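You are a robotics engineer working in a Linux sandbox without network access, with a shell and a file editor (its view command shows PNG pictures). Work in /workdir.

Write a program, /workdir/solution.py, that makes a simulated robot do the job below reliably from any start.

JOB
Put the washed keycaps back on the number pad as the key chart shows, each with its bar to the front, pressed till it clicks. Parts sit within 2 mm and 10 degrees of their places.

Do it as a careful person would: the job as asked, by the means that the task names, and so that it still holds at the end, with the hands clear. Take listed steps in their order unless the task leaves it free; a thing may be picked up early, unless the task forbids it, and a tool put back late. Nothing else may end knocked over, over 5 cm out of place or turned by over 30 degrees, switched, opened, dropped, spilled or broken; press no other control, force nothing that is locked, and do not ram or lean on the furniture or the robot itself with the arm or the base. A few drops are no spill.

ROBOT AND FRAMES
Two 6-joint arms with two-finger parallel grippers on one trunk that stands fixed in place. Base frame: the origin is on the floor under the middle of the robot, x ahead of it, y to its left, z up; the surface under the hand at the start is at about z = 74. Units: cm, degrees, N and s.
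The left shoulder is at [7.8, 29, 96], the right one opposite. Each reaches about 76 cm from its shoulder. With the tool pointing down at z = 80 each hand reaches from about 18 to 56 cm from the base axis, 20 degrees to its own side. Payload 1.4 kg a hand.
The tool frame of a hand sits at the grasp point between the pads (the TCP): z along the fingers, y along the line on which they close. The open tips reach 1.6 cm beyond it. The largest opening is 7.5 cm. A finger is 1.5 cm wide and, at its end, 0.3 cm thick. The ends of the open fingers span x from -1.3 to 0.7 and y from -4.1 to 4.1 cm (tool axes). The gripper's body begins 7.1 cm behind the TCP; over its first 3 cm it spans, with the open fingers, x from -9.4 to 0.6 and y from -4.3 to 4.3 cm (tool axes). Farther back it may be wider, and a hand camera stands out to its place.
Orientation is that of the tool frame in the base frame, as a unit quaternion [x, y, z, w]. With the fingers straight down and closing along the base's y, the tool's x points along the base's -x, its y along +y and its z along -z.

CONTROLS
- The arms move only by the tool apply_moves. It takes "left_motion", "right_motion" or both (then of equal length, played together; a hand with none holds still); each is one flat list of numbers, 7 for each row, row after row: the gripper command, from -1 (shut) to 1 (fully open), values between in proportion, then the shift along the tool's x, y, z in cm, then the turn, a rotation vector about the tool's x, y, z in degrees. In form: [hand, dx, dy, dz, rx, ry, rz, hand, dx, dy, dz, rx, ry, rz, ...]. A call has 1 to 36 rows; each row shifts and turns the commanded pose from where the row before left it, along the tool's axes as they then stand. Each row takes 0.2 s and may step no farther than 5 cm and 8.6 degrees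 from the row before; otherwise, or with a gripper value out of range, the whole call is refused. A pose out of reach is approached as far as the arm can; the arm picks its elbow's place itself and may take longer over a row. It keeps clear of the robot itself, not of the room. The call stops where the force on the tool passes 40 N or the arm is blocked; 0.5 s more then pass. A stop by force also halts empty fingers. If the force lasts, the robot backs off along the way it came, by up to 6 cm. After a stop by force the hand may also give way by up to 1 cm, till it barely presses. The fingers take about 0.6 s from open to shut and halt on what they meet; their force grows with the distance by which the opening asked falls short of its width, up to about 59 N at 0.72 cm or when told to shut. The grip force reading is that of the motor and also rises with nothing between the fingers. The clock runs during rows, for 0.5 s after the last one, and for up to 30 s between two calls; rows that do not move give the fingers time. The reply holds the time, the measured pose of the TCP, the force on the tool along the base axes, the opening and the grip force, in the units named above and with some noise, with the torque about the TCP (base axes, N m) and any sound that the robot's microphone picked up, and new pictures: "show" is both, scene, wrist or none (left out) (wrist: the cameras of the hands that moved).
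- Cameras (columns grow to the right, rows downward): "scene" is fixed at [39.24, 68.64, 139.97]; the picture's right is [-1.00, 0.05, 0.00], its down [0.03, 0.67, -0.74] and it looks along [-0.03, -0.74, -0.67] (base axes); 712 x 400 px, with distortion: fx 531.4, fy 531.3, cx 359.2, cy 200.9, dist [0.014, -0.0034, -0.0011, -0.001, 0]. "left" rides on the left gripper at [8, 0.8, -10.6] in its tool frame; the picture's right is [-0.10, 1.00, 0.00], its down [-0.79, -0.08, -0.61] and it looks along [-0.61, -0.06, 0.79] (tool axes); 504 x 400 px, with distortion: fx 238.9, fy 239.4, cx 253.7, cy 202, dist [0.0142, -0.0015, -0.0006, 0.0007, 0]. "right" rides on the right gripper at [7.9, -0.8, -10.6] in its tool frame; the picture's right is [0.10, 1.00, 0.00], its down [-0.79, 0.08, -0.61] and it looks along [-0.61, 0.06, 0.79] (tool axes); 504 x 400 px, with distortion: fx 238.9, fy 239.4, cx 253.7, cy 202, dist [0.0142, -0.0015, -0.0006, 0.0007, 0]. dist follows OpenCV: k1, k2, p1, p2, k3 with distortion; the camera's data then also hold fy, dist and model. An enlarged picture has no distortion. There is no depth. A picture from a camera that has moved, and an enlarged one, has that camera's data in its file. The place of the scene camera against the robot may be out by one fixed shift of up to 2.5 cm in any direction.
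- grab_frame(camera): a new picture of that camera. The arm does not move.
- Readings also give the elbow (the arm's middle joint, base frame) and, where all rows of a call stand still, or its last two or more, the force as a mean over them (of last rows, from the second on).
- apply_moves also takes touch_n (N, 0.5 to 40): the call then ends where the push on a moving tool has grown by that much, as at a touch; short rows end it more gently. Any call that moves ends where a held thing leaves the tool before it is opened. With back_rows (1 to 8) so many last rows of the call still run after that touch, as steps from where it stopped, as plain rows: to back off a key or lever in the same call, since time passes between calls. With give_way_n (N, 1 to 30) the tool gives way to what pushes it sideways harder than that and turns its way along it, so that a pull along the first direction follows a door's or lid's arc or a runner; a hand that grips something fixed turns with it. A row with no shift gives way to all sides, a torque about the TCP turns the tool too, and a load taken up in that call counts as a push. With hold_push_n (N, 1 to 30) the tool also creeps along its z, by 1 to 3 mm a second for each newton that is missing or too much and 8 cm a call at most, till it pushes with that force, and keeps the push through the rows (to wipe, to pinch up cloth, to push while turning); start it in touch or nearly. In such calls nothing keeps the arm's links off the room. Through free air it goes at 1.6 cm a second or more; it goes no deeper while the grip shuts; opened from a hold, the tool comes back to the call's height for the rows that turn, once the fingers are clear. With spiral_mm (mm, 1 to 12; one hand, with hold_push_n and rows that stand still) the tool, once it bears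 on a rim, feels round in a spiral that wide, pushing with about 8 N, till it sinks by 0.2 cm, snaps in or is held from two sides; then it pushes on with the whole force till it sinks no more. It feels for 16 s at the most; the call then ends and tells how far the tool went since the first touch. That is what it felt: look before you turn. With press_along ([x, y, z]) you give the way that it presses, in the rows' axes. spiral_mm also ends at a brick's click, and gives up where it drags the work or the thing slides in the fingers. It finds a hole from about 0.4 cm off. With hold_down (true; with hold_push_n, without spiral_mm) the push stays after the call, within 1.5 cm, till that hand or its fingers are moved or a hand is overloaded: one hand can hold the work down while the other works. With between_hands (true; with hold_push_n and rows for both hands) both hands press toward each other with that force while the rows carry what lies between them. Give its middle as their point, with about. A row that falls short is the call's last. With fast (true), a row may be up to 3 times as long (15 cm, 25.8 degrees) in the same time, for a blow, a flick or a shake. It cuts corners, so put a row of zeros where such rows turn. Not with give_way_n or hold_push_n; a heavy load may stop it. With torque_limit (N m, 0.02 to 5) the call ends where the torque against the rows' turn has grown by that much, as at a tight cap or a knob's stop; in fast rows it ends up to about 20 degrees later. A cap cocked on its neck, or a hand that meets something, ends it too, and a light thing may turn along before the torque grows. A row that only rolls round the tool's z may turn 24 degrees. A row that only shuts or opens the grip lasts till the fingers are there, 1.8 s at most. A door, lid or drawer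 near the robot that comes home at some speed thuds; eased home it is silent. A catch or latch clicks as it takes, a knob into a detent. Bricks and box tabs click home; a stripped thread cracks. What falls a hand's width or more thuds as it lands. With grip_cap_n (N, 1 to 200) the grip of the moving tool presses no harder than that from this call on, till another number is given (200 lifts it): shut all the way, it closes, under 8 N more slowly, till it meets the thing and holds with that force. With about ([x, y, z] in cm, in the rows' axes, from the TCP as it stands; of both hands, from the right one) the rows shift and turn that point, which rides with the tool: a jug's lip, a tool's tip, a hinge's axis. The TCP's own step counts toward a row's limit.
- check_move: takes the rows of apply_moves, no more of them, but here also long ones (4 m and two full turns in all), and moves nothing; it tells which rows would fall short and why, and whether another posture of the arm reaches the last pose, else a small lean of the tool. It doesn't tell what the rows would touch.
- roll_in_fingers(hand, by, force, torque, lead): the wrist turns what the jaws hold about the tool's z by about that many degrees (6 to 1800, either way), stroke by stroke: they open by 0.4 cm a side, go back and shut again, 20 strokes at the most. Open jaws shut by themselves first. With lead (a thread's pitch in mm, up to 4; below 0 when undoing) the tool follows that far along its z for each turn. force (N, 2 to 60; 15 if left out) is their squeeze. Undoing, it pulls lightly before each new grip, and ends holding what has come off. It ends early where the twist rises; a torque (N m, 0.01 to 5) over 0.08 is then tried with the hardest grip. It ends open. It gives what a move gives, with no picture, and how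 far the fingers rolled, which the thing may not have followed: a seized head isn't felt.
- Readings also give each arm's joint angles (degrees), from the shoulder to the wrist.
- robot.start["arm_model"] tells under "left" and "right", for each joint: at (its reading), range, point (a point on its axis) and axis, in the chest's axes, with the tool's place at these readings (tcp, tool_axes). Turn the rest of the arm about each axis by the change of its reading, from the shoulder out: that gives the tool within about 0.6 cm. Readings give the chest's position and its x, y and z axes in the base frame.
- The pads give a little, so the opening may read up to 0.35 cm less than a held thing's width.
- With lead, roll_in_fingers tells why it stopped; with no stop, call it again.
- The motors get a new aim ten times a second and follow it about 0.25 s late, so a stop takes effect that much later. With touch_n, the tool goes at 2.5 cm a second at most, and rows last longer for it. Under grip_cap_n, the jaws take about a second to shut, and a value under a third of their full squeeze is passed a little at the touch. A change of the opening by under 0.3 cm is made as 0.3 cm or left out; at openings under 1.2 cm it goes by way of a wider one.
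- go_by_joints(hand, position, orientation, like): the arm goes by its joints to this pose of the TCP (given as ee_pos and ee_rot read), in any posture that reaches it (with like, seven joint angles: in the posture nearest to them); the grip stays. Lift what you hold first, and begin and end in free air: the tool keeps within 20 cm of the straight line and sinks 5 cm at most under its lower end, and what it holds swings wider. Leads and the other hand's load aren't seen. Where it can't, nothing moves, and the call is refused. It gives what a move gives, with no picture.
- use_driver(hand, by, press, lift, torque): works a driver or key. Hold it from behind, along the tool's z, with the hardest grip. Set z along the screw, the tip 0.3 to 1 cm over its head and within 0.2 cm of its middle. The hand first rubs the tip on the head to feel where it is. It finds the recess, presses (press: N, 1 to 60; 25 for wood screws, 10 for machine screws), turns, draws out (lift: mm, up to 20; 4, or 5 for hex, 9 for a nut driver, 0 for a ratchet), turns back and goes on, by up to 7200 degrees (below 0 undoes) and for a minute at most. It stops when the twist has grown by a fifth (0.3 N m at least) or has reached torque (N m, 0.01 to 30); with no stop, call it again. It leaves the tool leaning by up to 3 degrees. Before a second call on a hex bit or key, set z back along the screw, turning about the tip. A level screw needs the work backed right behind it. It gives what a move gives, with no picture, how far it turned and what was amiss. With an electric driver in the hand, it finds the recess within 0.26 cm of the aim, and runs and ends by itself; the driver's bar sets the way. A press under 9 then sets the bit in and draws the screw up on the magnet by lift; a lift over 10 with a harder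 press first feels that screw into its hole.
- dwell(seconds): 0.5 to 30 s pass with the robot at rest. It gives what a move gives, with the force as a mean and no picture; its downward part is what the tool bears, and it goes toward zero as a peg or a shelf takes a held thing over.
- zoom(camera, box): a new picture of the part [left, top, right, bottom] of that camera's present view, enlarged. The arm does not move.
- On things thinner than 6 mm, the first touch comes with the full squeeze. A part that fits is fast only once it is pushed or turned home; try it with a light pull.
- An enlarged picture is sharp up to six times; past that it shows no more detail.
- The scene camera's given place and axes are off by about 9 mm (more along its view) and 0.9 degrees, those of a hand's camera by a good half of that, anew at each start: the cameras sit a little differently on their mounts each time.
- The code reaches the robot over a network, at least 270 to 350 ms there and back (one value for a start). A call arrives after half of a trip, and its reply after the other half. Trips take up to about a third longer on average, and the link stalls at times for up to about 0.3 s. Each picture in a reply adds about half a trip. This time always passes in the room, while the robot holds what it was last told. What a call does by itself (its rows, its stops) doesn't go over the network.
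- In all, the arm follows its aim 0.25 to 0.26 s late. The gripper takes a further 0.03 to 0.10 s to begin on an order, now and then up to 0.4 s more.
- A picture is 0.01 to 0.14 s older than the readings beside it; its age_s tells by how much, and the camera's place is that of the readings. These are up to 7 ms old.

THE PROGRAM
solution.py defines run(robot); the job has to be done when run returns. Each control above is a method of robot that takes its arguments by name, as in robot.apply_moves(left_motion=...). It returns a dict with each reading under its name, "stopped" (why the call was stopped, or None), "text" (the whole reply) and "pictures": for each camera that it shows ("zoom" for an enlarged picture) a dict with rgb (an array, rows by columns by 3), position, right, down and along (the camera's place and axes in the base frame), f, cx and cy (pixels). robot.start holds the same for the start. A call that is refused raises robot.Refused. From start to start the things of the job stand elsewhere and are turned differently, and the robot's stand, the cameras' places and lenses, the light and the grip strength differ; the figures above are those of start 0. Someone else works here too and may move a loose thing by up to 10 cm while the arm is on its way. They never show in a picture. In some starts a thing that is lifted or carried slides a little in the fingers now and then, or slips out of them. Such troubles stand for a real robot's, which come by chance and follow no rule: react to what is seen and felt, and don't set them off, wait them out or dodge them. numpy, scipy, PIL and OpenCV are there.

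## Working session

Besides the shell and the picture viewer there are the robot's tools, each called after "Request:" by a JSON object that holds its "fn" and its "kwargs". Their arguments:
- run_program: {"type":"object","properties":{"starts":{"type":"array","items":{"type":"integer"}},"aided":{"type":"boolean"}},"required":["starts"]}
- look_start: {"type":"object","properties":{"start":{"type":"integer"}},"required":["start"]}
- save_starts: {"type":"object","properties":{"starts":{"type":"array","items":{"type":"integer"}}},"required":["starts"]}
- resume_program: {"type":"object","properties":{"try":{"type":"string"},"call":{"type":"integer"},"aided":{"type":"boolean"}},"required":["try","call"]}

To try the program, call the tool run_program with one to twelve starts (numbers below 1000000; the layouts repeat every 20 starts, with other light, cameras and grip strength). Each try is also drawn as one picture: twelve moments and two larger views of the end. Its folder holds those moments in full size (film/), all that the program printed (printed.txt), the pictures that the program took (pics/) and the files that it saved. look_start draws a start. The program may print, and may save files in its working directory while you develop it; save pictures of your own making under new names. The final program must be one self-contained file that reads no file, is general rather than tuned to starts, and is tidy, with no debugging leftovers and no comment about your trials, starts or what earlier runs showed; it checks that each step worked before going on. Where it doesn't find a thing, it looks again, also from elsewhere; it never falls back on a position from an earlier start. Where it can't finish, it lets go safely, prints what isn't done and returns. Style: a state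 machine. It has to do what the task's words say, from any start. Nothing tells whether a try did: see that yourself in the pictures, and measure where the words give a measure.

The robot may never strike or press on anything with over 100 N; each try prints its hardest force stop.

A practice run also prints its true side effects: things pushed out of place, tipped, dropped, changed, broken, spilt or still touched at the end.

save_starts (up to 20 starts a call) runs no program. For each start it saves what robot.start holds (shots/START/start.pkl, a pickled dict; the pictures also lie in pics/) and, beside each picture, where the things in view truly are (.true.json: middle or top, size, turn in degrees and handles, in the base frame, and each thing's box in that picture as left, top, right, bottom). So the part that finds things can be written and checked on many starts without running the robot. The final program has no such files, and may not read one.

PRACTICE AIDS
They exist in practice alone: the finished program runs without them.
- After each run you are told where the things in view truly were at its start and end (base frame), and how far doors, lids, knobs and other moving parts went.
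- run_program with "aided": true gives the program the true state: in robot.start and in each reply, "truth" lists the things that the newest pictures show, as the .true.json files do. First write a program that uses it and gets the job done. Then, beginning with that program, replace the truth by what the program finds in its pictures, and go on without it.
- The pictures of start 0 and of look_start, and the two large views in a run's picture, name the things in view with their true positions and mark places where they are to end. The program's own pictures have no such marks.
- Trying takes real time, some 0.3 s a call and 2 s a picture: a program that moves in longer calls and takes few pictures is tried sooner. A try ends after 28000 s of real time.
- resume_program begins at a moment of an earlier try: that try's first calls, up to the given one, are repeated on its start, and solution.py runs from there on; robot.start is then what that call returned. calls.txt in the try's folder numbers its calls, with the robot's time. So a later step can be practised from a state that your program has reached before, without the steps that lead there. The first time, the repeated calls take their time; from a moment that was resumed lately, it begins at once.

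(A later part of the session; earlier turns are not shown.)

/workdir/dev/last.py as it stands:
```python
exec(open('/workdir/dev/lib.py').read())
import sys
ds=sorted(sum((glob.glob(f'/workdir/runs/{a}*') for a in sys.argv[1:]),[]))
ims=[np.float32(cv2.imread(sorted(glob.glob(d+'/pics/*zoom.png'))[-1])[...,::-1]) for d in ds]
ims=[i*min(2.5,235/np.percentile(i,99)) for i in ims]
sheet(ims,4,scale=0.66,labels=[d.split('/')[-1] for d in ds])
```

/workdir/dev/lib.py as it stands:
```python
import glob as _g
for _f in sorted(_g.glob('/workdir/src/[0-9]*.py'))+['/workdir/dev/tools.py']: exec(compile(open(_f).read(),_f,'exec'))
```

Request:
{"fn": "run_program", "kwargs": {"starts": [6001,6102,6204,6306,6407,6508,6610,6711,6812,6913,7016,7118]}}

```text
start 6001: the program ran to its end; ended at 845 s after 385 calls; force stops 0; side effects: none; picture: runs/048_start6001/film.png
truly, at the start (base frame, cm): number pad middle [48.5, 10.0, 74.7], turned -90.0 degrees; lock keycap middle [57.1, 3.7, 74.5], turned -104.0 degrees; slash keycap middle [34.1, -13.4, 74.5], turned -100.0 degrees; star keycap middle [46.8, 22.4, 74.5], turned -109.0 degrees; minus keycap middle [30.0, 21.1, 74.5], turned -114.0 degrees; seven keycap middle [40.2, -1.7, 74.5], turned -104.0 degrees; eight keycap middle [48.8, 28.4, 74.5], turned -136.0 degrees; nine keycap middle [32.4, -4.1, 74.5], turned -86.0 degrees; plus keycap middle [39.9, 18.4, 74.5], turned -79.0 degrees; four keycap middle [62.1, 22.3, 74.5], turned -89.0 degrees; five keycap middle [55.4, -7.0, 74.5], turned -13.0 degrees; six keycap middle [61.5, -8.1, 74.5], turned -86.0 degrees; one keycap middle [44.6, 2.0, 74.5], turned -93.0 degrees; two keycap middle [47.1, -14.8, 74.5], turned -111.0 degrees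; enter keycap middle [49.1, 32.7, 74.5], turned -84.0 degrees; zero keycap middle [62.1, -15.8, 74.5], turned 26.0 degrees
truly, at the end (base frame, cm): number pad middle [48.6, 9.9, 74.7], turned -89.0 degrees; lock keycap middle [52.4, 12.8, 76.3], turned -90.0 degrees; slash keycap middle [52.4, 10.9, 76.3], turned -89.0 degrees; star keycap middle [52.4, 9.0, 76.3], turned -88.0 degrees; minus keycap middle [52.5, 7.1, 76.3], turned -89.0 degrees; seven keycap middle [50.5, 12.8, 76.3], turned -89.0 degrees; eight keycap middle [50.5, 10.9, 76.3], turned -89.0 degrees; nine keycap middle [50.5, 9.0, 76.3], turned -89.0 degrees; plus keycap middle [49.6, 7.0, 76.3], turned -89.0 degrees; four keycap middle [48.6, 12.7, 76.3], turned -89.0 degrees; five keycap middle [48.6, 10.8, 76.3], turned -89.0 degrees; six keycap middle [48.6, 8.9, 76.3], turned -89.0 degrees; one keycap middle [46.7, 12.7, 76.3], turned -89.0 degrees; two keycap middle [46.7, 10.8, 76.3], turned -89.0 degrees; three keycap middle [46.7, 8.9, 76.3], turned -89.0 degrees; enter keycap middle [45.8, 7.0, 76.3], turned -89.0 degrees
The cap "six" slipped out of the fingers.
All caps have clicked home and were seen in their places.

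start 6102: the program ran to its end; ended at 661 s after 332 calls; force stops 0; side effects: none; picture: runs/048_start6102/film.png
truly, at the start (base frame, cm): number pad middle [48.5, 0.0, 74.7], turned -90.0 degrees; lock keycap middle [49.2, -9.9, 74.5], turned -113.0 degrees; slash keycap middle [38.8, -13.0, 74.5], turned -57.0 degrees; star keycap middle [44.7, 13.0, 74.5], turned -126.0 degrees; minus keycap middle [44.3, 29.1, 74.5], turned -117.0 degrees; seven keycap middle [34.9, -9.4, 74.5], turned -105.0 degrees; eight keycap middle [54.2, 17.5, 74.5], turned 175.0 degrees; nine keycap middle [33.5, -15.7, 74.5], turned -131.0 degrees; plus keycap middle [37.3, -0.5, 74.5], turned -134.0 degrees; four keycap middle [43.9, 8.5, 74.5], turned 143.0 degrees; five keycap middle [42.9, -8.9, 74.5], turned -122.0 degrees; six keycap middle [48.3, -15.6, 74.5], turned -87.0 degrees; one keycap middle [54.0, -11.8, 74.5], turned -93.0 degrees; two keycap middle [48.9, -25.0, 74.5], turned -65.0 degrees; three keycap middle [59.1, 28.2, 74.5], turned -83.0 degrees; enter keycap middle [48.1, 22.8, 74.5], turned -101.0 degrees
truly, at the end (base frame, cm): number pad middle [48.4, -0.3, 74.7], turned -90.0 degrees; lock keycap middle [52.3, 2.6, 76.3], turned -90.0 degrees; slash keycap middle [52.3, 0.7, 76.3], turned -89.0 degrees; star keycap middle [52.3, -1.3, 76.3], turned -89.0 degrees; minus keycap middle [52.2, -3.2, 76.3], turned -89.0 degrees; seven keycap middle [50.4, 2.6, 76.3], turned -90.0 degrees; eight keycap middle [50.4, 0.7, 76.3], turned -90.0 degrees; nine keycap middle [50.4, -1.2, 76.3], turned -89.0 degrees; plus keycap middle [49.4, -3.1, 76.3], turned -90.0 degrees; four keycap middle [48.5, 2.6, 76.3], turned -90.0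 degrees; five keycap middle [48.5, 0.7, 76.3], turned -90.0 degrees; six keycap middle [48.4, -1.2, 76.3], turned -90.0 degrees; one keycap middle [46.6, 2.6, 76.3], turned -90.0 degrees; two keycap middle [46.5, 0.7, 76.3], turned -89.0 degrees; three keycap middle [46.5, -1.2, 76.3], turned -91.0 degrees; enter keycap middle [45.6, -3.1, 76.3], turned -90.0 degrees
All caps have clicked home and were seen in their places.

start 6204: the program ran to its end; ended at 653 s after 334 calls; force stops 0; side effects: none; picture: runs/048_start6204/film.png
truly, at the start (base frame, cm): number pad middle [48.5, 15.0, 74.7], turned -90.0 degrees; lock keycap middle [38.1, 8.7, 74.5], turned -52.0 degrees; slash keycap middle [29.9, -6.3, 74.5], turned -79.0 degrees; star keycap middle [42.0, 27.5, 74.5], turned -43.0 degrees; minus keycap middle [53.9, 43.8, 74.5], turned -65.0 degrees; seven keycap middle [36.0, 3.3, 74.5], turned -114.0 degrees; eight keycap middle [56.0, 22.8, 74.5], turned -95.0 degrees; nine keycap middle [40.4, -3.3, 74.5], turned -83.0 degrees; plus keycap middle [32.6, 22.3, 74.5], turned -127.0 degrees; four keycap middle [49.0, 31.8, 74.5], turned -98.0 degrees; five keycap middle [44.3, 6.9, 74.5], turned -85.0 degrees; six keycap middle [48.5, 1.0, 74.5], turned -41.0 degrees; one keycap middle [49.6, 6.7, 74.5], turned -90.0 degrees; two keycap middle [53.7, -4.8, 74.5], turned -104.0 degrees; three keycap middle [54.9, 35.9, 74.5], turned -53.0 degrees; enter keycap middle [49.3, 36.4, 74.5], turned 3.0 degrees
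truly, at the end (base frame, cm): number pad middle [48.8, 14.8, 74.7], turned -92.0 degrees; lock keycap middle [52.7, 17.6, 76.3], turned -91.0 degrees; slash keycap middle [52.7, 15.7, 76.3], turned -92.0 degrees; star keycap middle [52.6, 13.8, 76.3], turned -91.0 degrees; minus keycap middle [52.5, 11.9, 76.3], turned -92.0 degrees; seven keycap middle [50.8, 17.6, 76.3], turned -91.0 degrees; eight keycap middle [50.7, 15.7, 76.3], turned -91.0 degrees; nine keycap middle [50.7, 13.8, 76.3], turned -92.0 degrees; plus keycap middle [49.7, 11.9, 76.3], turned -92.0 degrees; four keycap middle [48.9, 17.7, 76.3], turned -92.0 degrees; five keycap middle [48.8, 15.8, 76.3], turned -92.0 degrees; six keycap middle [48.8, 13.9, 76.3], turned -92.0 degrees; one keycap middle [47.0, 17.7, 76.3], turned -93.0 degrees; two keycap middle [46.9, 15.8, 76.3], turned -92.0 degrees; three keycap middle [46.9, 13.9, 76.3], turned -92.0 degrees; enter keycap middle [45.9, 12.1, 76.3], turned -92.0 degrees
The cap "minus" slipped out of the fingers.
All caps have clicked home and were seen in their places.

start 6306: the program ran to its end; ended at 648 s after 333 calls; force stops 0; side effects: none; picture: runs/048_start6306/film.png
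truly, at the start (base frame, cm): number pad middle [53.5, 15.0, 74.7], turned -90.0 degrees; lock keycap middle [52.9, 5.7, 74.5], turned 59.0 degrees; slash keycap middle [47.2, -12.2, 74.5], turned -45.0 degrees; star keycap middle [62.5, 21.1, 74.5], turned -139.0 degrees; minus keycap middle [36.6, 30.5, 74.5], turned -99.0 degrees; seven keycap middle [45.4, 1.2, 74.5], turned -174.0 degrees; eight keycap middle [54.4, 37.8, 74.5], turned -27.0 degrees; nine keycap middle [36.9, 5.1, 74.5], turned -92.0 degrees; plus keycap middle [37.0, 19.7, 74.5], turned -86.0 degrees; four keycap middle [64.3, 26.4, 74.5], turned -102.0 degrees; five keycap middle [48.8, -5.5, 74.5], turned -117.0 degrees; six keycap middle [49.6, -0.2, 74.5], turned -85.0 degrees; one keycap middle [61.4, 7.4, 74.5], turned 19.0 degrees; two keycap middle [61.4, 0.8, 74.5], turned -125.0 degrees; three keycap middle [70.3, 34.7, 74.5], turned -69.0 degrees; enter keycap middle [49.9, 26.2, 74.5], turned -108.0 degrees
truly, at the end (base frame, cm): number pad middle [53.5, 14.8, 74.7], turned -90.0 degrees; lock keycap middle [57.3, 17.7, 76.3], turned -90.0 degrees; slash keycap middle [57.3, 15.8, 76.3], turned -92.0 degrees; star keycap middle [57.3, 13.9, 76.3], turned -90.0 degrees; minus keycap middle [57.3, 11.9, 76.3], turned -90.0 degrees; seven keycap middle [55.4, 17.7, 76.3], turned -90.0 degrees; eight keycap middle [55.4, 15.8, 76.3], turned -90.0 degrees; nine keycap middle [55.4, 13.9, 76.3], turned -90.0 degrees; plus keycap middle [54.4, 12.0, 76.3], turned -91.0 degrees; four keycap middle [53.5, 17.7, 76.3], turned -90.0 degrees; five keycap middle [53.5, 15.8, 76.3], turned -90.0 degrees; six keycap middle [53.5, 13.9, 76.3], turned -91.0 degrees; one keycap middle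 [51.6, 17.7, 76.3], turned -90.0 degrees; two keycap middle [51.6, 15.8, 76.3], turned -90.0 degrees; three keycap middle [51.6, 13.9, 76.3], turned -90.0 degrees; enter keycap middle [50.6, 12.0, 76.3], turned -90.0 degrees
All caps have clicked home and were seen in their places.

start 6407: the program ran to its end; ended at 679 s after 331 calls; force stops 0; side effects: none; picture: runs/048_start6407/film.png
truly, at the start (base frame, cm): number pad middle [50.3, 4.2, 74.7], turned 173.0 degrees; lock keycap middle [49.9, -6.6, 74.5], turned -71.0 degrees; slash keycap middle [32.4, -9.5, 74.5], turned -104.0 degrees; star keycap middle [60.8, 5.4, 74.5], turned 107.0 degrees; minus keycap middle [52.2, 20.9, 74.5], turned -104.0 degrees; seven keycap middle [37.2, -7.1, 74.5], turned -142.0 degrees; eight keycap middle [58.2, 13.2, 74.5], turned -115.0 degrees; nine keycap middle [35.9, -3.1, 74.5], turned -99.0 degrees; plus keycap middle [38.5, 7.1, 74.5], turned -118.0 degrees; four keycap middle [58.5, 17.5, 74.5], turned -99.0 degrees; five keycap middle [54.3, -10.8, 74.5], turned -88.0 degrees; six keycap middle [58.2, -11.7, 74.5], turned -85.0 degrees; one keycap middle [61.5, -2.1, 74.5], turned -108.0 degrees; two keycap middle [39.2, -16.4, 74.5], turned -137.0 degrees; three keycap middle [59.9, 22.7, 74.5], turned -105.0 degrees; enter keycap middle [39.9, 13.2, 74.5], turned -102.0 degrees
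truly, at the end (base frame, cm): number pad middle [50.2, 3.7, 74.7], turned 172.0 degrees; lock keycap middle [52.6, -0.5, 76.3], turned 172.0 degrees; slash keycap middle [50.7, -0.2, 76.3], turned 170.0 degrees; star keycap middle [48.8, 0.0, 76.3], turned 176.0 degrees; minus keycap middle [46.9, 0.3, 76.3], turned 173.0 degrees; seven keycap middle [52.8, 1.4, 76.3], turned 172.0 degrees; eight keycap middle [50.9, 1.6, 76.3], turned 173.0 degrees; nine keycap middle [49.0, 1.9, 76.3], turned 172.0 degrees; plus keycap middle [47.3, 3.1, 76.3], turned 172.0 degrees; four keycap middle [53.1, 3.3, 76.3], turned 173.0 degrees; five keycap middle [51.2, 3.5, 76.3], turned 173.0 degrees; six keycap middle [49.3, 3.8, 76.3], turned 173.0 degrees; one keycap middle [53.3, 5.2, 76.3], turned 173.0 degrees; two keycap middle [51.4, 5.4, 76.3], turned 173.0 degrees; three keycap middle [49.6, 5.7, 76.3], turned 172.0 degrees; enter keycap middle [47.8, 6.9, 76.3], turned 172.0 degrees
All caps have clicked home and were seen in their places.

start 6508: the program ran to its end; ended at 614 s after 313 calls; force stops 0; side effects: none; picture: runs/048_start6508/film.png
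truly, at the start (base frame, cm): number pad middle [48.5, 0.0, 74.7], turned -90.0 degrees; lock keycap middle [61.7, -2.3, 74.5], turned -87.0 degrees; slash keycap middle [33.7, -12.9, 74.5], turned -19.0 degrees; star keycap middle [39.8, -1.8, 74.5], turned -95.0 degrees; minus keycap middle [31.8, 15.1, 74.5], turned -79.0 degrees; seven keycap middle [32.6, -4.3, 74.5], turned -93.0 degrees; eight keycap middle [44.3, 12.2, 74.5], turned -79.0 degrees; nine keycap middle [45.4, -18.4, 74.5], turned 171.0 degrees; plus keycap middle [36.5, 4.6, 74.5], turned -78.0 degrees; four keycap middle [51.3, 10.6, 74.5], turned -109.0 degrees; five keycap middle [58.7, -5.8, 74.5], turned -100.0 degrees; six keycap middle [60.9, -14.2, 74.5], turned -71.0 degrees; one keycap middle [51.8, -17.1, 74.5], turned -34.0 degrees; two keycap middle [47.8, -22.6, 74.5], turned -84.0 degrees; three keycap middle [50.6, 15.0, 74.5], turned -56.0 degrees; enter keycap middle [51.0, 19.9, 74.5], turned 30.0 degrees
truly, at the end (base frame, cm): number pad middle [48.5, -0.3, 74.7], turned -89.0 degrees; lock keycap middle [52.2, 2.7, 76.3], turned -89.0 degrees; slash keycap middle [52.2, 0.7, 76.3], turned -90.0 degrees; star keycap middle [52.3, -1.2, 76.3], turned -88.0 degrees; minus keycap middle [52.3, -3.1, 76.3], turned -88.0 degrees; seven keycap middle [50.3, 2.6, 76.3], turned -89.0 degrees; eight keycap middle [50.3, 0.7, 76.3], turned -89.0 degrees; nine keycap middle [50.4, -1.2, 76.3], turned -89.0 degrees; plus keycap middle [49.5, -3.1, 76.3], turned -90.0 degrees; four keycap middle [48.4, 2.6, 76.3], turned -90.0 degrees; five keycap middle [48.4, 0.7, 76.3], turned -88.0 degrees; six keycap middle [48.5, -1.2, 76.3], turned -89.0 degrees; one keycap middle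 [46.5, 2.6, 76.3], turned -89.0 degrees; two keycap middle [46.5, 0.7, 76.3], turned -89.0 degrees; three keycap middle [46.6, -1.3, 76.3], turned -89.0 degrees; enter keycap middle [45.6, -3.2, 76.3], turned -89.0 degrees
All caps have clicked home and were seen in their places.

start 6610: the program ran to its end; ended at 612 s after 310 calls; force stops 1, the hardest at 40 N; side effects: none; picture: runs/048_start6610/film.png
truly, at the start (base frame, cm): number pad middle [48.5, 5.0, 74.7], turned -90.0 degrees; lock keycap middle [46.1, -6.2, 74.5], turned -64.0 degrees; slash keycap middle [42.6, -23.7, 74.5], turned -82.0 degrees; star keycap middle [50.4, 14.6, 74.5], turned -88.0 degrees; minus keycap middle [36.4, 28.5, 74.5], turned -21.0 degrees; seven keycap middle [42.2, -8.7, 74.5], turned 110.0 degrees; eight keycap middle [49.1, 20.5, 74.5], turned -173.0 degrees; nine keycap middle [30.8, -2.1, 74.5], turned -61.0 degrees; plus keycap middle [35.6, 4.3, 74.5], turned -86.0 degrees; four keycap middle [58.3, 21.0, 74.5], turned -76.0 degrees; five keycap middle [53.3, -15.9, 74.5], turned -64.0 degrees; six keycap middle [47.0, -12.5, 74.5], turned -85.0 degrees; one keycap middle [51.9, -11.0, 74.5], turned -118.0 degrees; two keycap middle [49.5, -18.4, 74.5], turned -97.0 degrees; three keycap middle [57.7, 27.7, 74.5], turned 47.0 degrees; enter keycap middle [49.1, 27.5, 74.5], turned -76.0 degrees
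truly, at the end (base frame, cm): number pad middle [48.3, 4.6, 74.7], turned -92.0 degrees; lock keycap middle [52.2, 7.3, 76.3], turned -91.0 degrees; slash keycap middle [52.1, 5.4, 76.3], turned -92.0 degrees; star keycap middle [52.1, 3.5, 76.3], turned -91.0 degrees; minus keycap middle [52.0, 1.6, 76.3], turned -91.0 degrees; seven keycap middle [50.3, 7.4, 76.3], turned -92.0 degrees; eight keycap middle [50.2, 5.5, 76.3], turned -91.0 degrees; nine keycap middle [50.2, 3.6, 76.3], turned -93.0 degrees; plus keycap middle [49.2, 1.7, 76.3], turned -92.0 degrees; four keycap middle [48.4, 7.4, 76.3], turned -92.0 degrees; five keycap middle [48.3, 5.5, 76.3], turned -91.0 degrees; six keycap middle [48.3, 3.6, 76.3], turned -92.0 degrees; one keycap middle [46.5, 7.5, 76.3], turned -92.0 degrees; two keycap middle [46.4, 5.6, 76.3], turned -92.0 degrees; three keycap middle [46.4, 3.7, 76.3], turned -92.0 degrees; enter keycap middle [45.4, 1.8, 76.3], turned -92.0 degrees
The cap "seven" slipped out of the fingers.
All caps have clicked home and were seen in their places.

start 6711: the program ran to its end; ended at 864 s after 396 calls; force stops 0; side effects: none; picture: runs/048_start6711/film.png
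truly, at the start (base frame, cm): number pad middle [53.5, 15.0, 74.7], turned -90.0 degrees; lock keycap middle [55.2, 4.0, 74.5], turned -58.0 degrees; slash keycap middle [50.2, -5.5, 74.5], turned -55.0 degrees; star keycap middle [52.6, 26.6, 74.5], turned -98.0 degrees; minus keycap middle [57.0, 31.8, 74.5], turned -79.0 degrees; seven keycap middle [49.6, 2.7, 74.5], turned 6.0 degrees; eight keycap middle [65.3, 22.1, 74.5], turned -113.0 degrees; nine keycap middle [40.5, 2.2, 74.5], turned 60.0 degrees; plus keycap middle [43.4, 15.9, 74.5], turned -91.0 degrees; four keycap middle [63.3, 27.6, 74.5], turned -96.0 degrees; five keycap middle [59.1, -6.1, 74.5], turned -109.0 degrees; six keycap middle [45.6, 4.3, 74.5], turned -83.0 degrees; one keycap middle [56.5, -0.8, 74.5], turned -167.0 degrees; two keycap middle [63.5, -0.4, 74.5], turned -134.0 degrees; three keycap middle [63.5, 40.0, 74.5], turned 31.0 degrees; enter keycap middle [54.2, 36.1, 74.5], turned -71.0 degrees
truly, at the end (base frame, cm): number pad middle [53.5, 14.6, 74.7], turned -90.0 degrees; lock keycap middle [57.3, 17.5, 76.3], turned -91.0 degrees; slash keycap middle [57.3, 15.6, 76.3], turned -89.0 degrees; star keycap middle [57.3, 13.7, 76.3], turned -89.0 degrees; minus keycap middle [57.3, 11.8, 76.3], turned -88.0 degrees; seven keycap middle [55.4, 17.5, 76.3], turned -90.0 degrees; eight keycap middle [55.4, 15.6, 76.3], turned -89.0 degrees; nine keycap middle [55.4, 13.7, 76.3], turned -89.0 degrees; plus keycap middle [54.5, 11.8, 76.3], turned -90.0 degrees; four keycap middle [53.5, 17.5, 76.3], turned -89.0 degrees; five keycap middle [53.5, 15.6, 76.3], turned -90.0 degrees; six keycap middle [53.5, 13.7, 76.3], turned -90.0 degrees; one keycap middle [51.6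, 17.5, 76.3], turned -89.0 degrees; two keycap middle [51.6, 15.6, 76.3], turned -90.0 degrees; three keycap middle [51.6, 13.7, 76.3], turned -90.0 degrees; enter keycap middle [50.7, 11.8, 76.3], turned -90.0 degrees
The cap "minus" slipped out of the fingers.
The cap "slash" slipped out of the fingers.
All caps have clicked home and were seen in their places.

start 6812: the program ran to its end; ended at 620 s after 328 calls; force stops 0; side effects: none; picture: runs/048_start6812/film.png
truly, at the start (base frame, cm): number pad middle [48.5, 10.0, 74.7], turned -90.0 degrees; lock keycap middle [37.0, 7.2, 74.5], turned -83.0 degrees; slash keycap middle [40.3, -9.8, 74.5], turned -96.0 degrees; minus keycap middle [43.5, 37.8, 74.5], turned 136.0 degrees; seven keycap middle [40.0, 3.3, 74.5], turned -79.0 degrees; eight keycap middle [51.1, 19.0, 74.5], turned -46.0 degrees; nine keycap middle [34.9, -0.6, 74.5], turned -72.0 degrees; plus keycap middle [42.7, 20.1, 74.5], turned -110.0 degrees; four keycap middle [57.7, 25.7, 74.5], turned -104.0 degrees; five keycap middle [50.8, -3.1, 74.5], turned -100.0 degrees; six keycap middle [52.8, -9.4, 74.5], turned -45.0 degrees; one keycap middle [42.8, -1.1, 74.5], turned -77.0 degrees; two keycap middle [48.2, -8.3, 74.5], turned -66.0 degrees; enter keycap middle [34.9, 20.6, 74.5], turned -38.0 degrees; zero keycap middle [51.8, -18.8, 74.5], turned -107.0 degrees; point keycap middle [37.1, 30.2, 74.5], turned -101.0 degrees
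truly, at the end (base frame, cm): number pad middle [48.1, 9.7, 74.7], turned -92.0 degrees; lock keycap middle [52.0, 12.4, 76.3], turned -92.0 degrees; slash keycap middle [52.0, 10.5, 76.3], turned -92.0 degrees; star keycap middle [51.9, 8.5, 76.3], turned -91.0 degrees; minus keycap middle [51.8, 6.6, 76.3], turned -91.0 degrees; seven keycap middle [50.1, 12.4, 76.3], turned -92.0 degrees; eight keycap middle [50.1, 10.5, 76.3], turned -92.0 degrees; nine keycap middle [50.0, 8.6, 76.3], turned -92.0 degrees; plus keycap middle [49.0, 6.8, 76.3], turned -92.0 degrees; four keycap middle [48.2, 12.5, 76.3], turned -92.0 degrees; five keycap middle [48.2, 10.6, 76.3], turned -92.0 degrees; six keycap middle [48.1, 8.7, 76.3], turned -90.0 degrees; one keycap middle [46.3, 12.6, 76.3], turned -92.0 degrees; two keycap middle [46.3, 10.7, 76.3], turned -93.0 degrees; three keycap middle [46.2, 8.8, 76.3], turned -92.0 degrees; enter keycap middle [45.1, 6.9, 76.3], turned -93.0 degrees
All caps have clicked home and were seen in their places.

start 6913: the program ran to its end; ended at 545 s after 276 calls; force stops 0; side effects: none; picture: runs/048_start6913/film.png
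truly, at the start (base frame, cm): number pad middle [48.5, 0.0, 74.7], turned -90.0 degrees; lock keycap middle [36.1, -4.9, 74.5], turned -94.0 degrees; slash keycap middle [35.7, -20.4, 74.5], turned -66.0 degrees; star keycap middle [56.6, 7.1, 74.5], turned -86.0 degrees; minus keycap middle [51.7, 26.7, 74.5], turned -82.0 degrees; seven keycap middle [36.5, -13.3, 74.5], turned 29.0 degrees; eight keycap middle [51.0, 22.1, 74.5], turned -76.0 degrees; nine keycap middle [43.4, -15.9, 74.5], turned -174.0 degrees; plus keycap middle [37.7, -0.5, 74.5], turned -128.0 degrees; four keycap middle [48.2, 17.5, 74.5], turned -104.0 degrees; five keycap middle [54.4, -18.2, 74.5], turned -133.0 degrees; six keycap middle [45.3, -8.9, 74.5], turned -61.0 degrees; one keycap middle [48.0, -14.6, 74.5], turned -48.0 degrees; two keycap middle [48.9, -19.3, 74.5], turned -110.0 degrees; three keycap middle [56.4, 23.4, 74.5], turned -78.0 degrees; enter keycap middle [39.1, 12.6, 74.5], turned -158.0 degrees
truly, at the end (base frame, cm): number pad middle [48.5, -0.1, 74.7], turned -89.0 degrees; lock keycap middle [52.3, 2.8, 76.3], turned -89.0 degrees; slash keycap middle [52.3, 0.9, 76.3], turned -88.0 degrees; star keycap middle [52.3, -1.1, 76.3], turned -88.0 degrees; minus keycap middle [52.4, -3.0, 76.3], turned -90.0 degrees; seven keycap middle [50.4, 2.7, 76.3], turned -89.0 degrees; eight keycap middle [50.4, 0.8, 76.3], turned -89.0 degrees; nine keycap middle [50.4, -1.1, 76.3], turned -90.0 degrees; plus keycap middle [49.5, -3.0, 76.3], turned -89.0 degrees; four keycap middle [48.5, 2.7, 76.3], turned -89.0 degrees; five keycap middle [48.5, 0.8, 76.3], turned -89.0 degrees; six keycap middle [48.5, -1.1, 76.3], turned -89.0 degrees; one keycap middle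 [46.6, 2.7, 76.3], turned -89.0 degrees; two keycap middle [46.6, 0.8, 76.3], turned -89.0 degrees; three keycap middle [46.6, -1.1, 76.3], turned -90.0 degrees; enter keycap middle [45.7, -3.0, 76.3], turned -90.0 degrees
All caps have clicked home and were seen in their places.

start 7016: the program ran to its end; ended at 690 s after 348 calls; force stops 0; side effects: none; picture: runs/048_start7016/film.png
truly, at the start (base frame, cm): number pad middle [48.5, -5.0, 74.7], turned -90.0 degrees; lock keycap middle [37.6, -13.2, 74.5], turned -89.0 degrees; slash keycap middle [47.2, -32.0, 74.5], turned -111.0 degrees; star keycap middle [39.0, 6.2, 74.5], turned -85.0 degrees; minus keycap middle [41.1, 17.4, 74.5], turned -101.0 degrees; seven keycap middle [52.0, -17.3, 74.5], turned 98.0 degrees; eight keycap middle [59.3, 11.5, 74.5], turned -101.0 degrees; nine keycap middle [40.9, -25.4, 74.5], turned -109.0 degrees; plus keycap middle [33.5, 4.0, 74.5], turned -122.0 degrees; four keycap middle [64.2, -6.0, 74.5], turned -61.0 degrees; five keycap middle [56.8, -23.9, 74.5], turned -75.0 degrees; six keycap middle [44.5, -17.8, 74.5], turned -58.0 degrees; one keycap middle [57.0, -18.9, 74.5], turned -65.0 degrees; two keycap middle [36.1, -21.7, 74.5], turned -93.0 degrees; three keycap middle [53.2, 7.0, 74.5], turned -93.0 degrees; enter keycap middle [58.9, 1.1, 74.5], turned 43.0 degrees
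truly, at the end (base frame, cm): number pad middle [49.1, -5.0, 74.7], turned -89.0 degrees; lock keycap middle [52.9, -2.0, 76.3], turned -89.0 degrees; slash keycap middle [52.9, -3.9, 76.3], turned -89.0 degrees; star keycap middle [52.9, -5.9, 76.3], turned -89.0 degrees; minus keycap middle [53.0, -7.8, 76.3], turned -89.0 degrees; seven keycap middle [51.0, -2.1, 76.3], turned -88.0 degrees; eight keycap middle [51.0, -4.0, 76.3], turned -91.0 degrees; nine keycap middle [51.0, -5.9, 76.3], turned -90.0 degrees; plus keycap middle [50.1, -7.8, 76.3], turned -89.0 degrees; four keycap middle [49.1, -2.1, 76.3], turned -89.0 degrees; five keycap middle [49.1, -4.0, 76.3], turned -89.0 degrees; six keycap middle [49.1, -5.9, 76.3], turned -90.0 degrees; one keycap middle [47.1, -2.1, 76.3], turned -89.0 degrees; two keycap middle [47.2, -4.0, 76.3], turned -89.0 degrees; three keycap middle [47.2, -6.0, 76.3], turned -89.0 degrees; enter keycap middle [46.3, -7.9, 76.3], turned -90.0 degrees
The cap "seven" slipped out of the fingers.
All caps have clicked home and were seen in their places.

start 7118: the program ran to its end; ended at 827 s after 394 calls; force stops 0; side effects: none; picture: runs/048_start7118/film.png
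truly, at the start (base frame, cm): number pad middle [53.9, 7.1, 74.7], turned 174.0 degrees; lock keycap middle [43.4, -7.1, 74.5], turned -115.0 degrees; slash keycap middle [42.8, -15.2, 74.5], turned -56.0 degrees; star keycap middle [58.4, 16.9, 74.5], turned -135.0 degrees; minus keycap middle [51.4, 27.7, 74.5], turned -129.0 degrees; seven keycap middle [53.4, -5.7, 74.5], turned 112.0 degrees; eight keycap middle [57.8, 23.0, 74.5], turned -98.0 degrees; nine keycap middle [37.3, -7.3, 74.5], turned -110.0 degrees; plus keycap middle [37.7, 5.3, 74.5], turned -112.0 degrees; four keycap middle [64.1, 9.0, 74.5], turned -15.0 degrees; five keycap middle [48.0, -14.6, 74.5], turned -113.0 degrees; six keycap middle [54.7, -12.6, 74.5], turned -97.0 degrees; one keycap middle [62.0, -9.9, 74.5], turned -102.0 degrees; two keycap middle [45.0, -20.6, 74.5], turned -1.0 degrees; three keycap middle [58.0, 32.5, 74.5], turned -80.0 degrees; enter keycap middle [43.6, 18.4, 74.5], turned -89.0 degrees
truly, at the end (base frame, cm): number pad middle [53.7, 7.2, 74.7], turned 176.0 degrees; lock keycap middle [56.3, 3.3, 76.3], turned 178.0 degrees; slash keycap middle [54.4, 3.4, 76.3], turned 177.0 degrees; star keycap middle [52.5, 3.5, 76.3], turned 176.0 degrees; minus keycap middle [50.6, 3.6, 76.3], turned 177.0 degrees; seven keycap middle [56.4, 5.2, 76.3], turned 176.0 degrees; eight keycap middle [54.5, 5.3, 76.3], turned 176.0 degrees; nine keycap middle [52.6, 5.4, 76.3], turned 176.0 degrees; plus keycap middle [50.8, 6.5, 76.3], turned 176.0 degrees; four keycap middle [56.6, 7.1, 76.3], turned 176.0 degrees; five keycap middle [54.6, 7.2, 76.3], turned 180.0 degrees; six keycap middle [52.7, 7.3, 76.3], turned 177.0 degrees; one keycap middle [56.7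, 9.0, 76.3], turned 176.0 degrees; two keycap middle [54.8, 9.1, 76.3], turned 177.0 degrees; three keycap middle [52.9, 9.2, 76.3], turned 177.0 degrees; enter keycap middle [51.0, 10.3, 76.3], turned 175.0 degrees
The cap "five" slipped out of the fingers.
The cap "three" slipped out of the fingers.
The cap "two" slipped out of the fingers.
All caps have clicked home and were seen in their places.
```

```bash
cd /workdir && cmp solution.py /tmp/final_v2.py && echo same && wc -l solution.py && python3 -m py_compile solution.py && echo compiled && python3 dev/last.py 048; ls -la v/m.png; grep -n -i -E "open\(|truth|pickle|imwrite|\.save\(|start [0-9]|TODO|debug" solution.py | head
```

```text
same
1877 solution.py
compiled
-rw-r--r-- 1 agent agent 1696086 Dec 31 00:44 v/m.png
```

View /workdir/v/m.png

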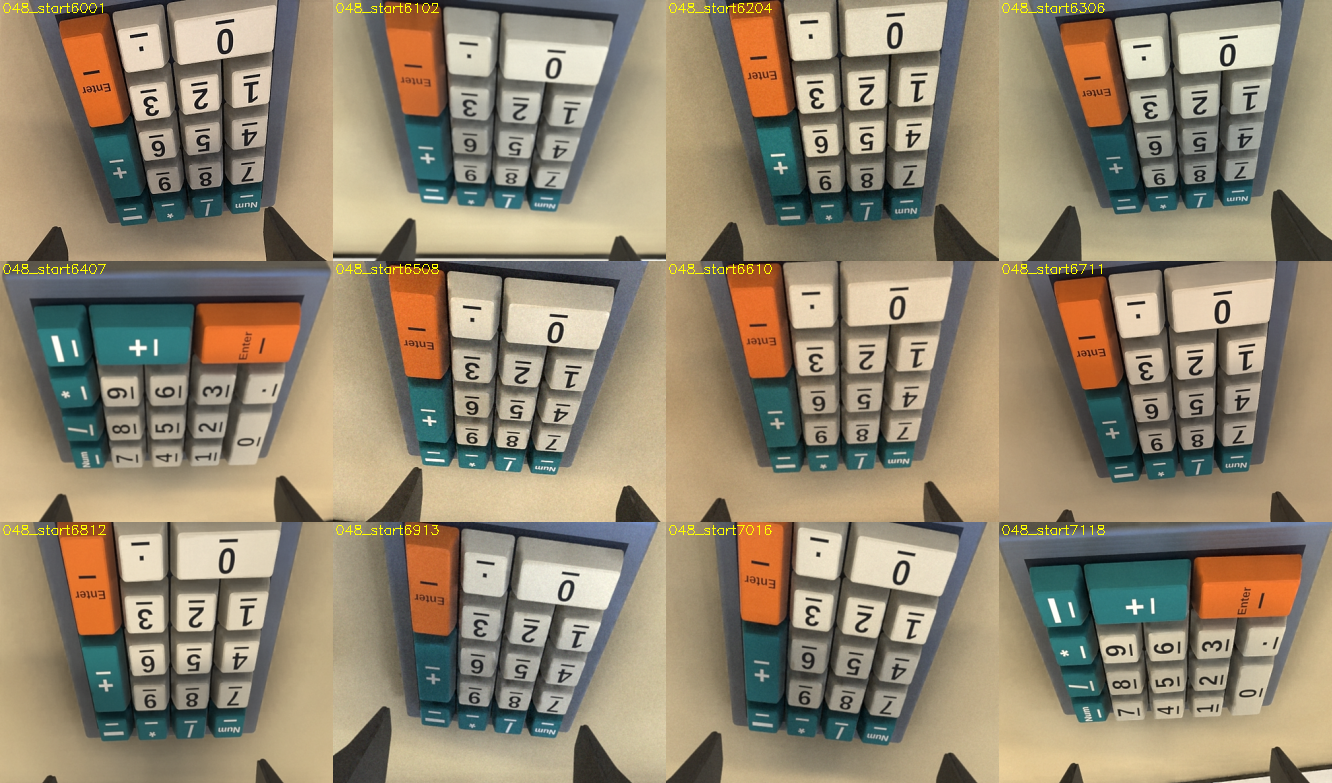

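```bash
cd /workdir && cat dev/last.py; ls; ls -d */ | head -30; find . -maxdepth 3 -name "*048*" | head -30
```

```text
exec(open('/workdir/dev/lib.py').read())
import sys
ds=sorted(sum((glob.glob(f'/workdir/runs/{a}*') for a in sys.argv[1:]),[]))
ims=[np.float32(cv2.imread(sorted(glob.glob(d+'/pics/*zoom.png'))[-1])[...,::-1]) for d in ds]
ims=[i*min(2.5,235/np.percentile(i,99)) for i in ims]
sheet(ims,4,scale=0.66,labels=[d.split('/')[-1] for d in ds])
__pycache__
dev
pics
runs
shots
solution.py
src
start0
v
__pycache__/
dev/
pics/
runs/
shots/
src/
start0/
v/
./runs/048_start6812
./runs/048_start6306
./runs/048_start6204
./runs/048_start7118
./runs/048_start6001
./runs/048_start6508
./runs/048_start6610
./runs/048_start7016
./runs/048_start6711
./runs/048_start6102
./runs/048_start6407
./runs/048_start6913
```

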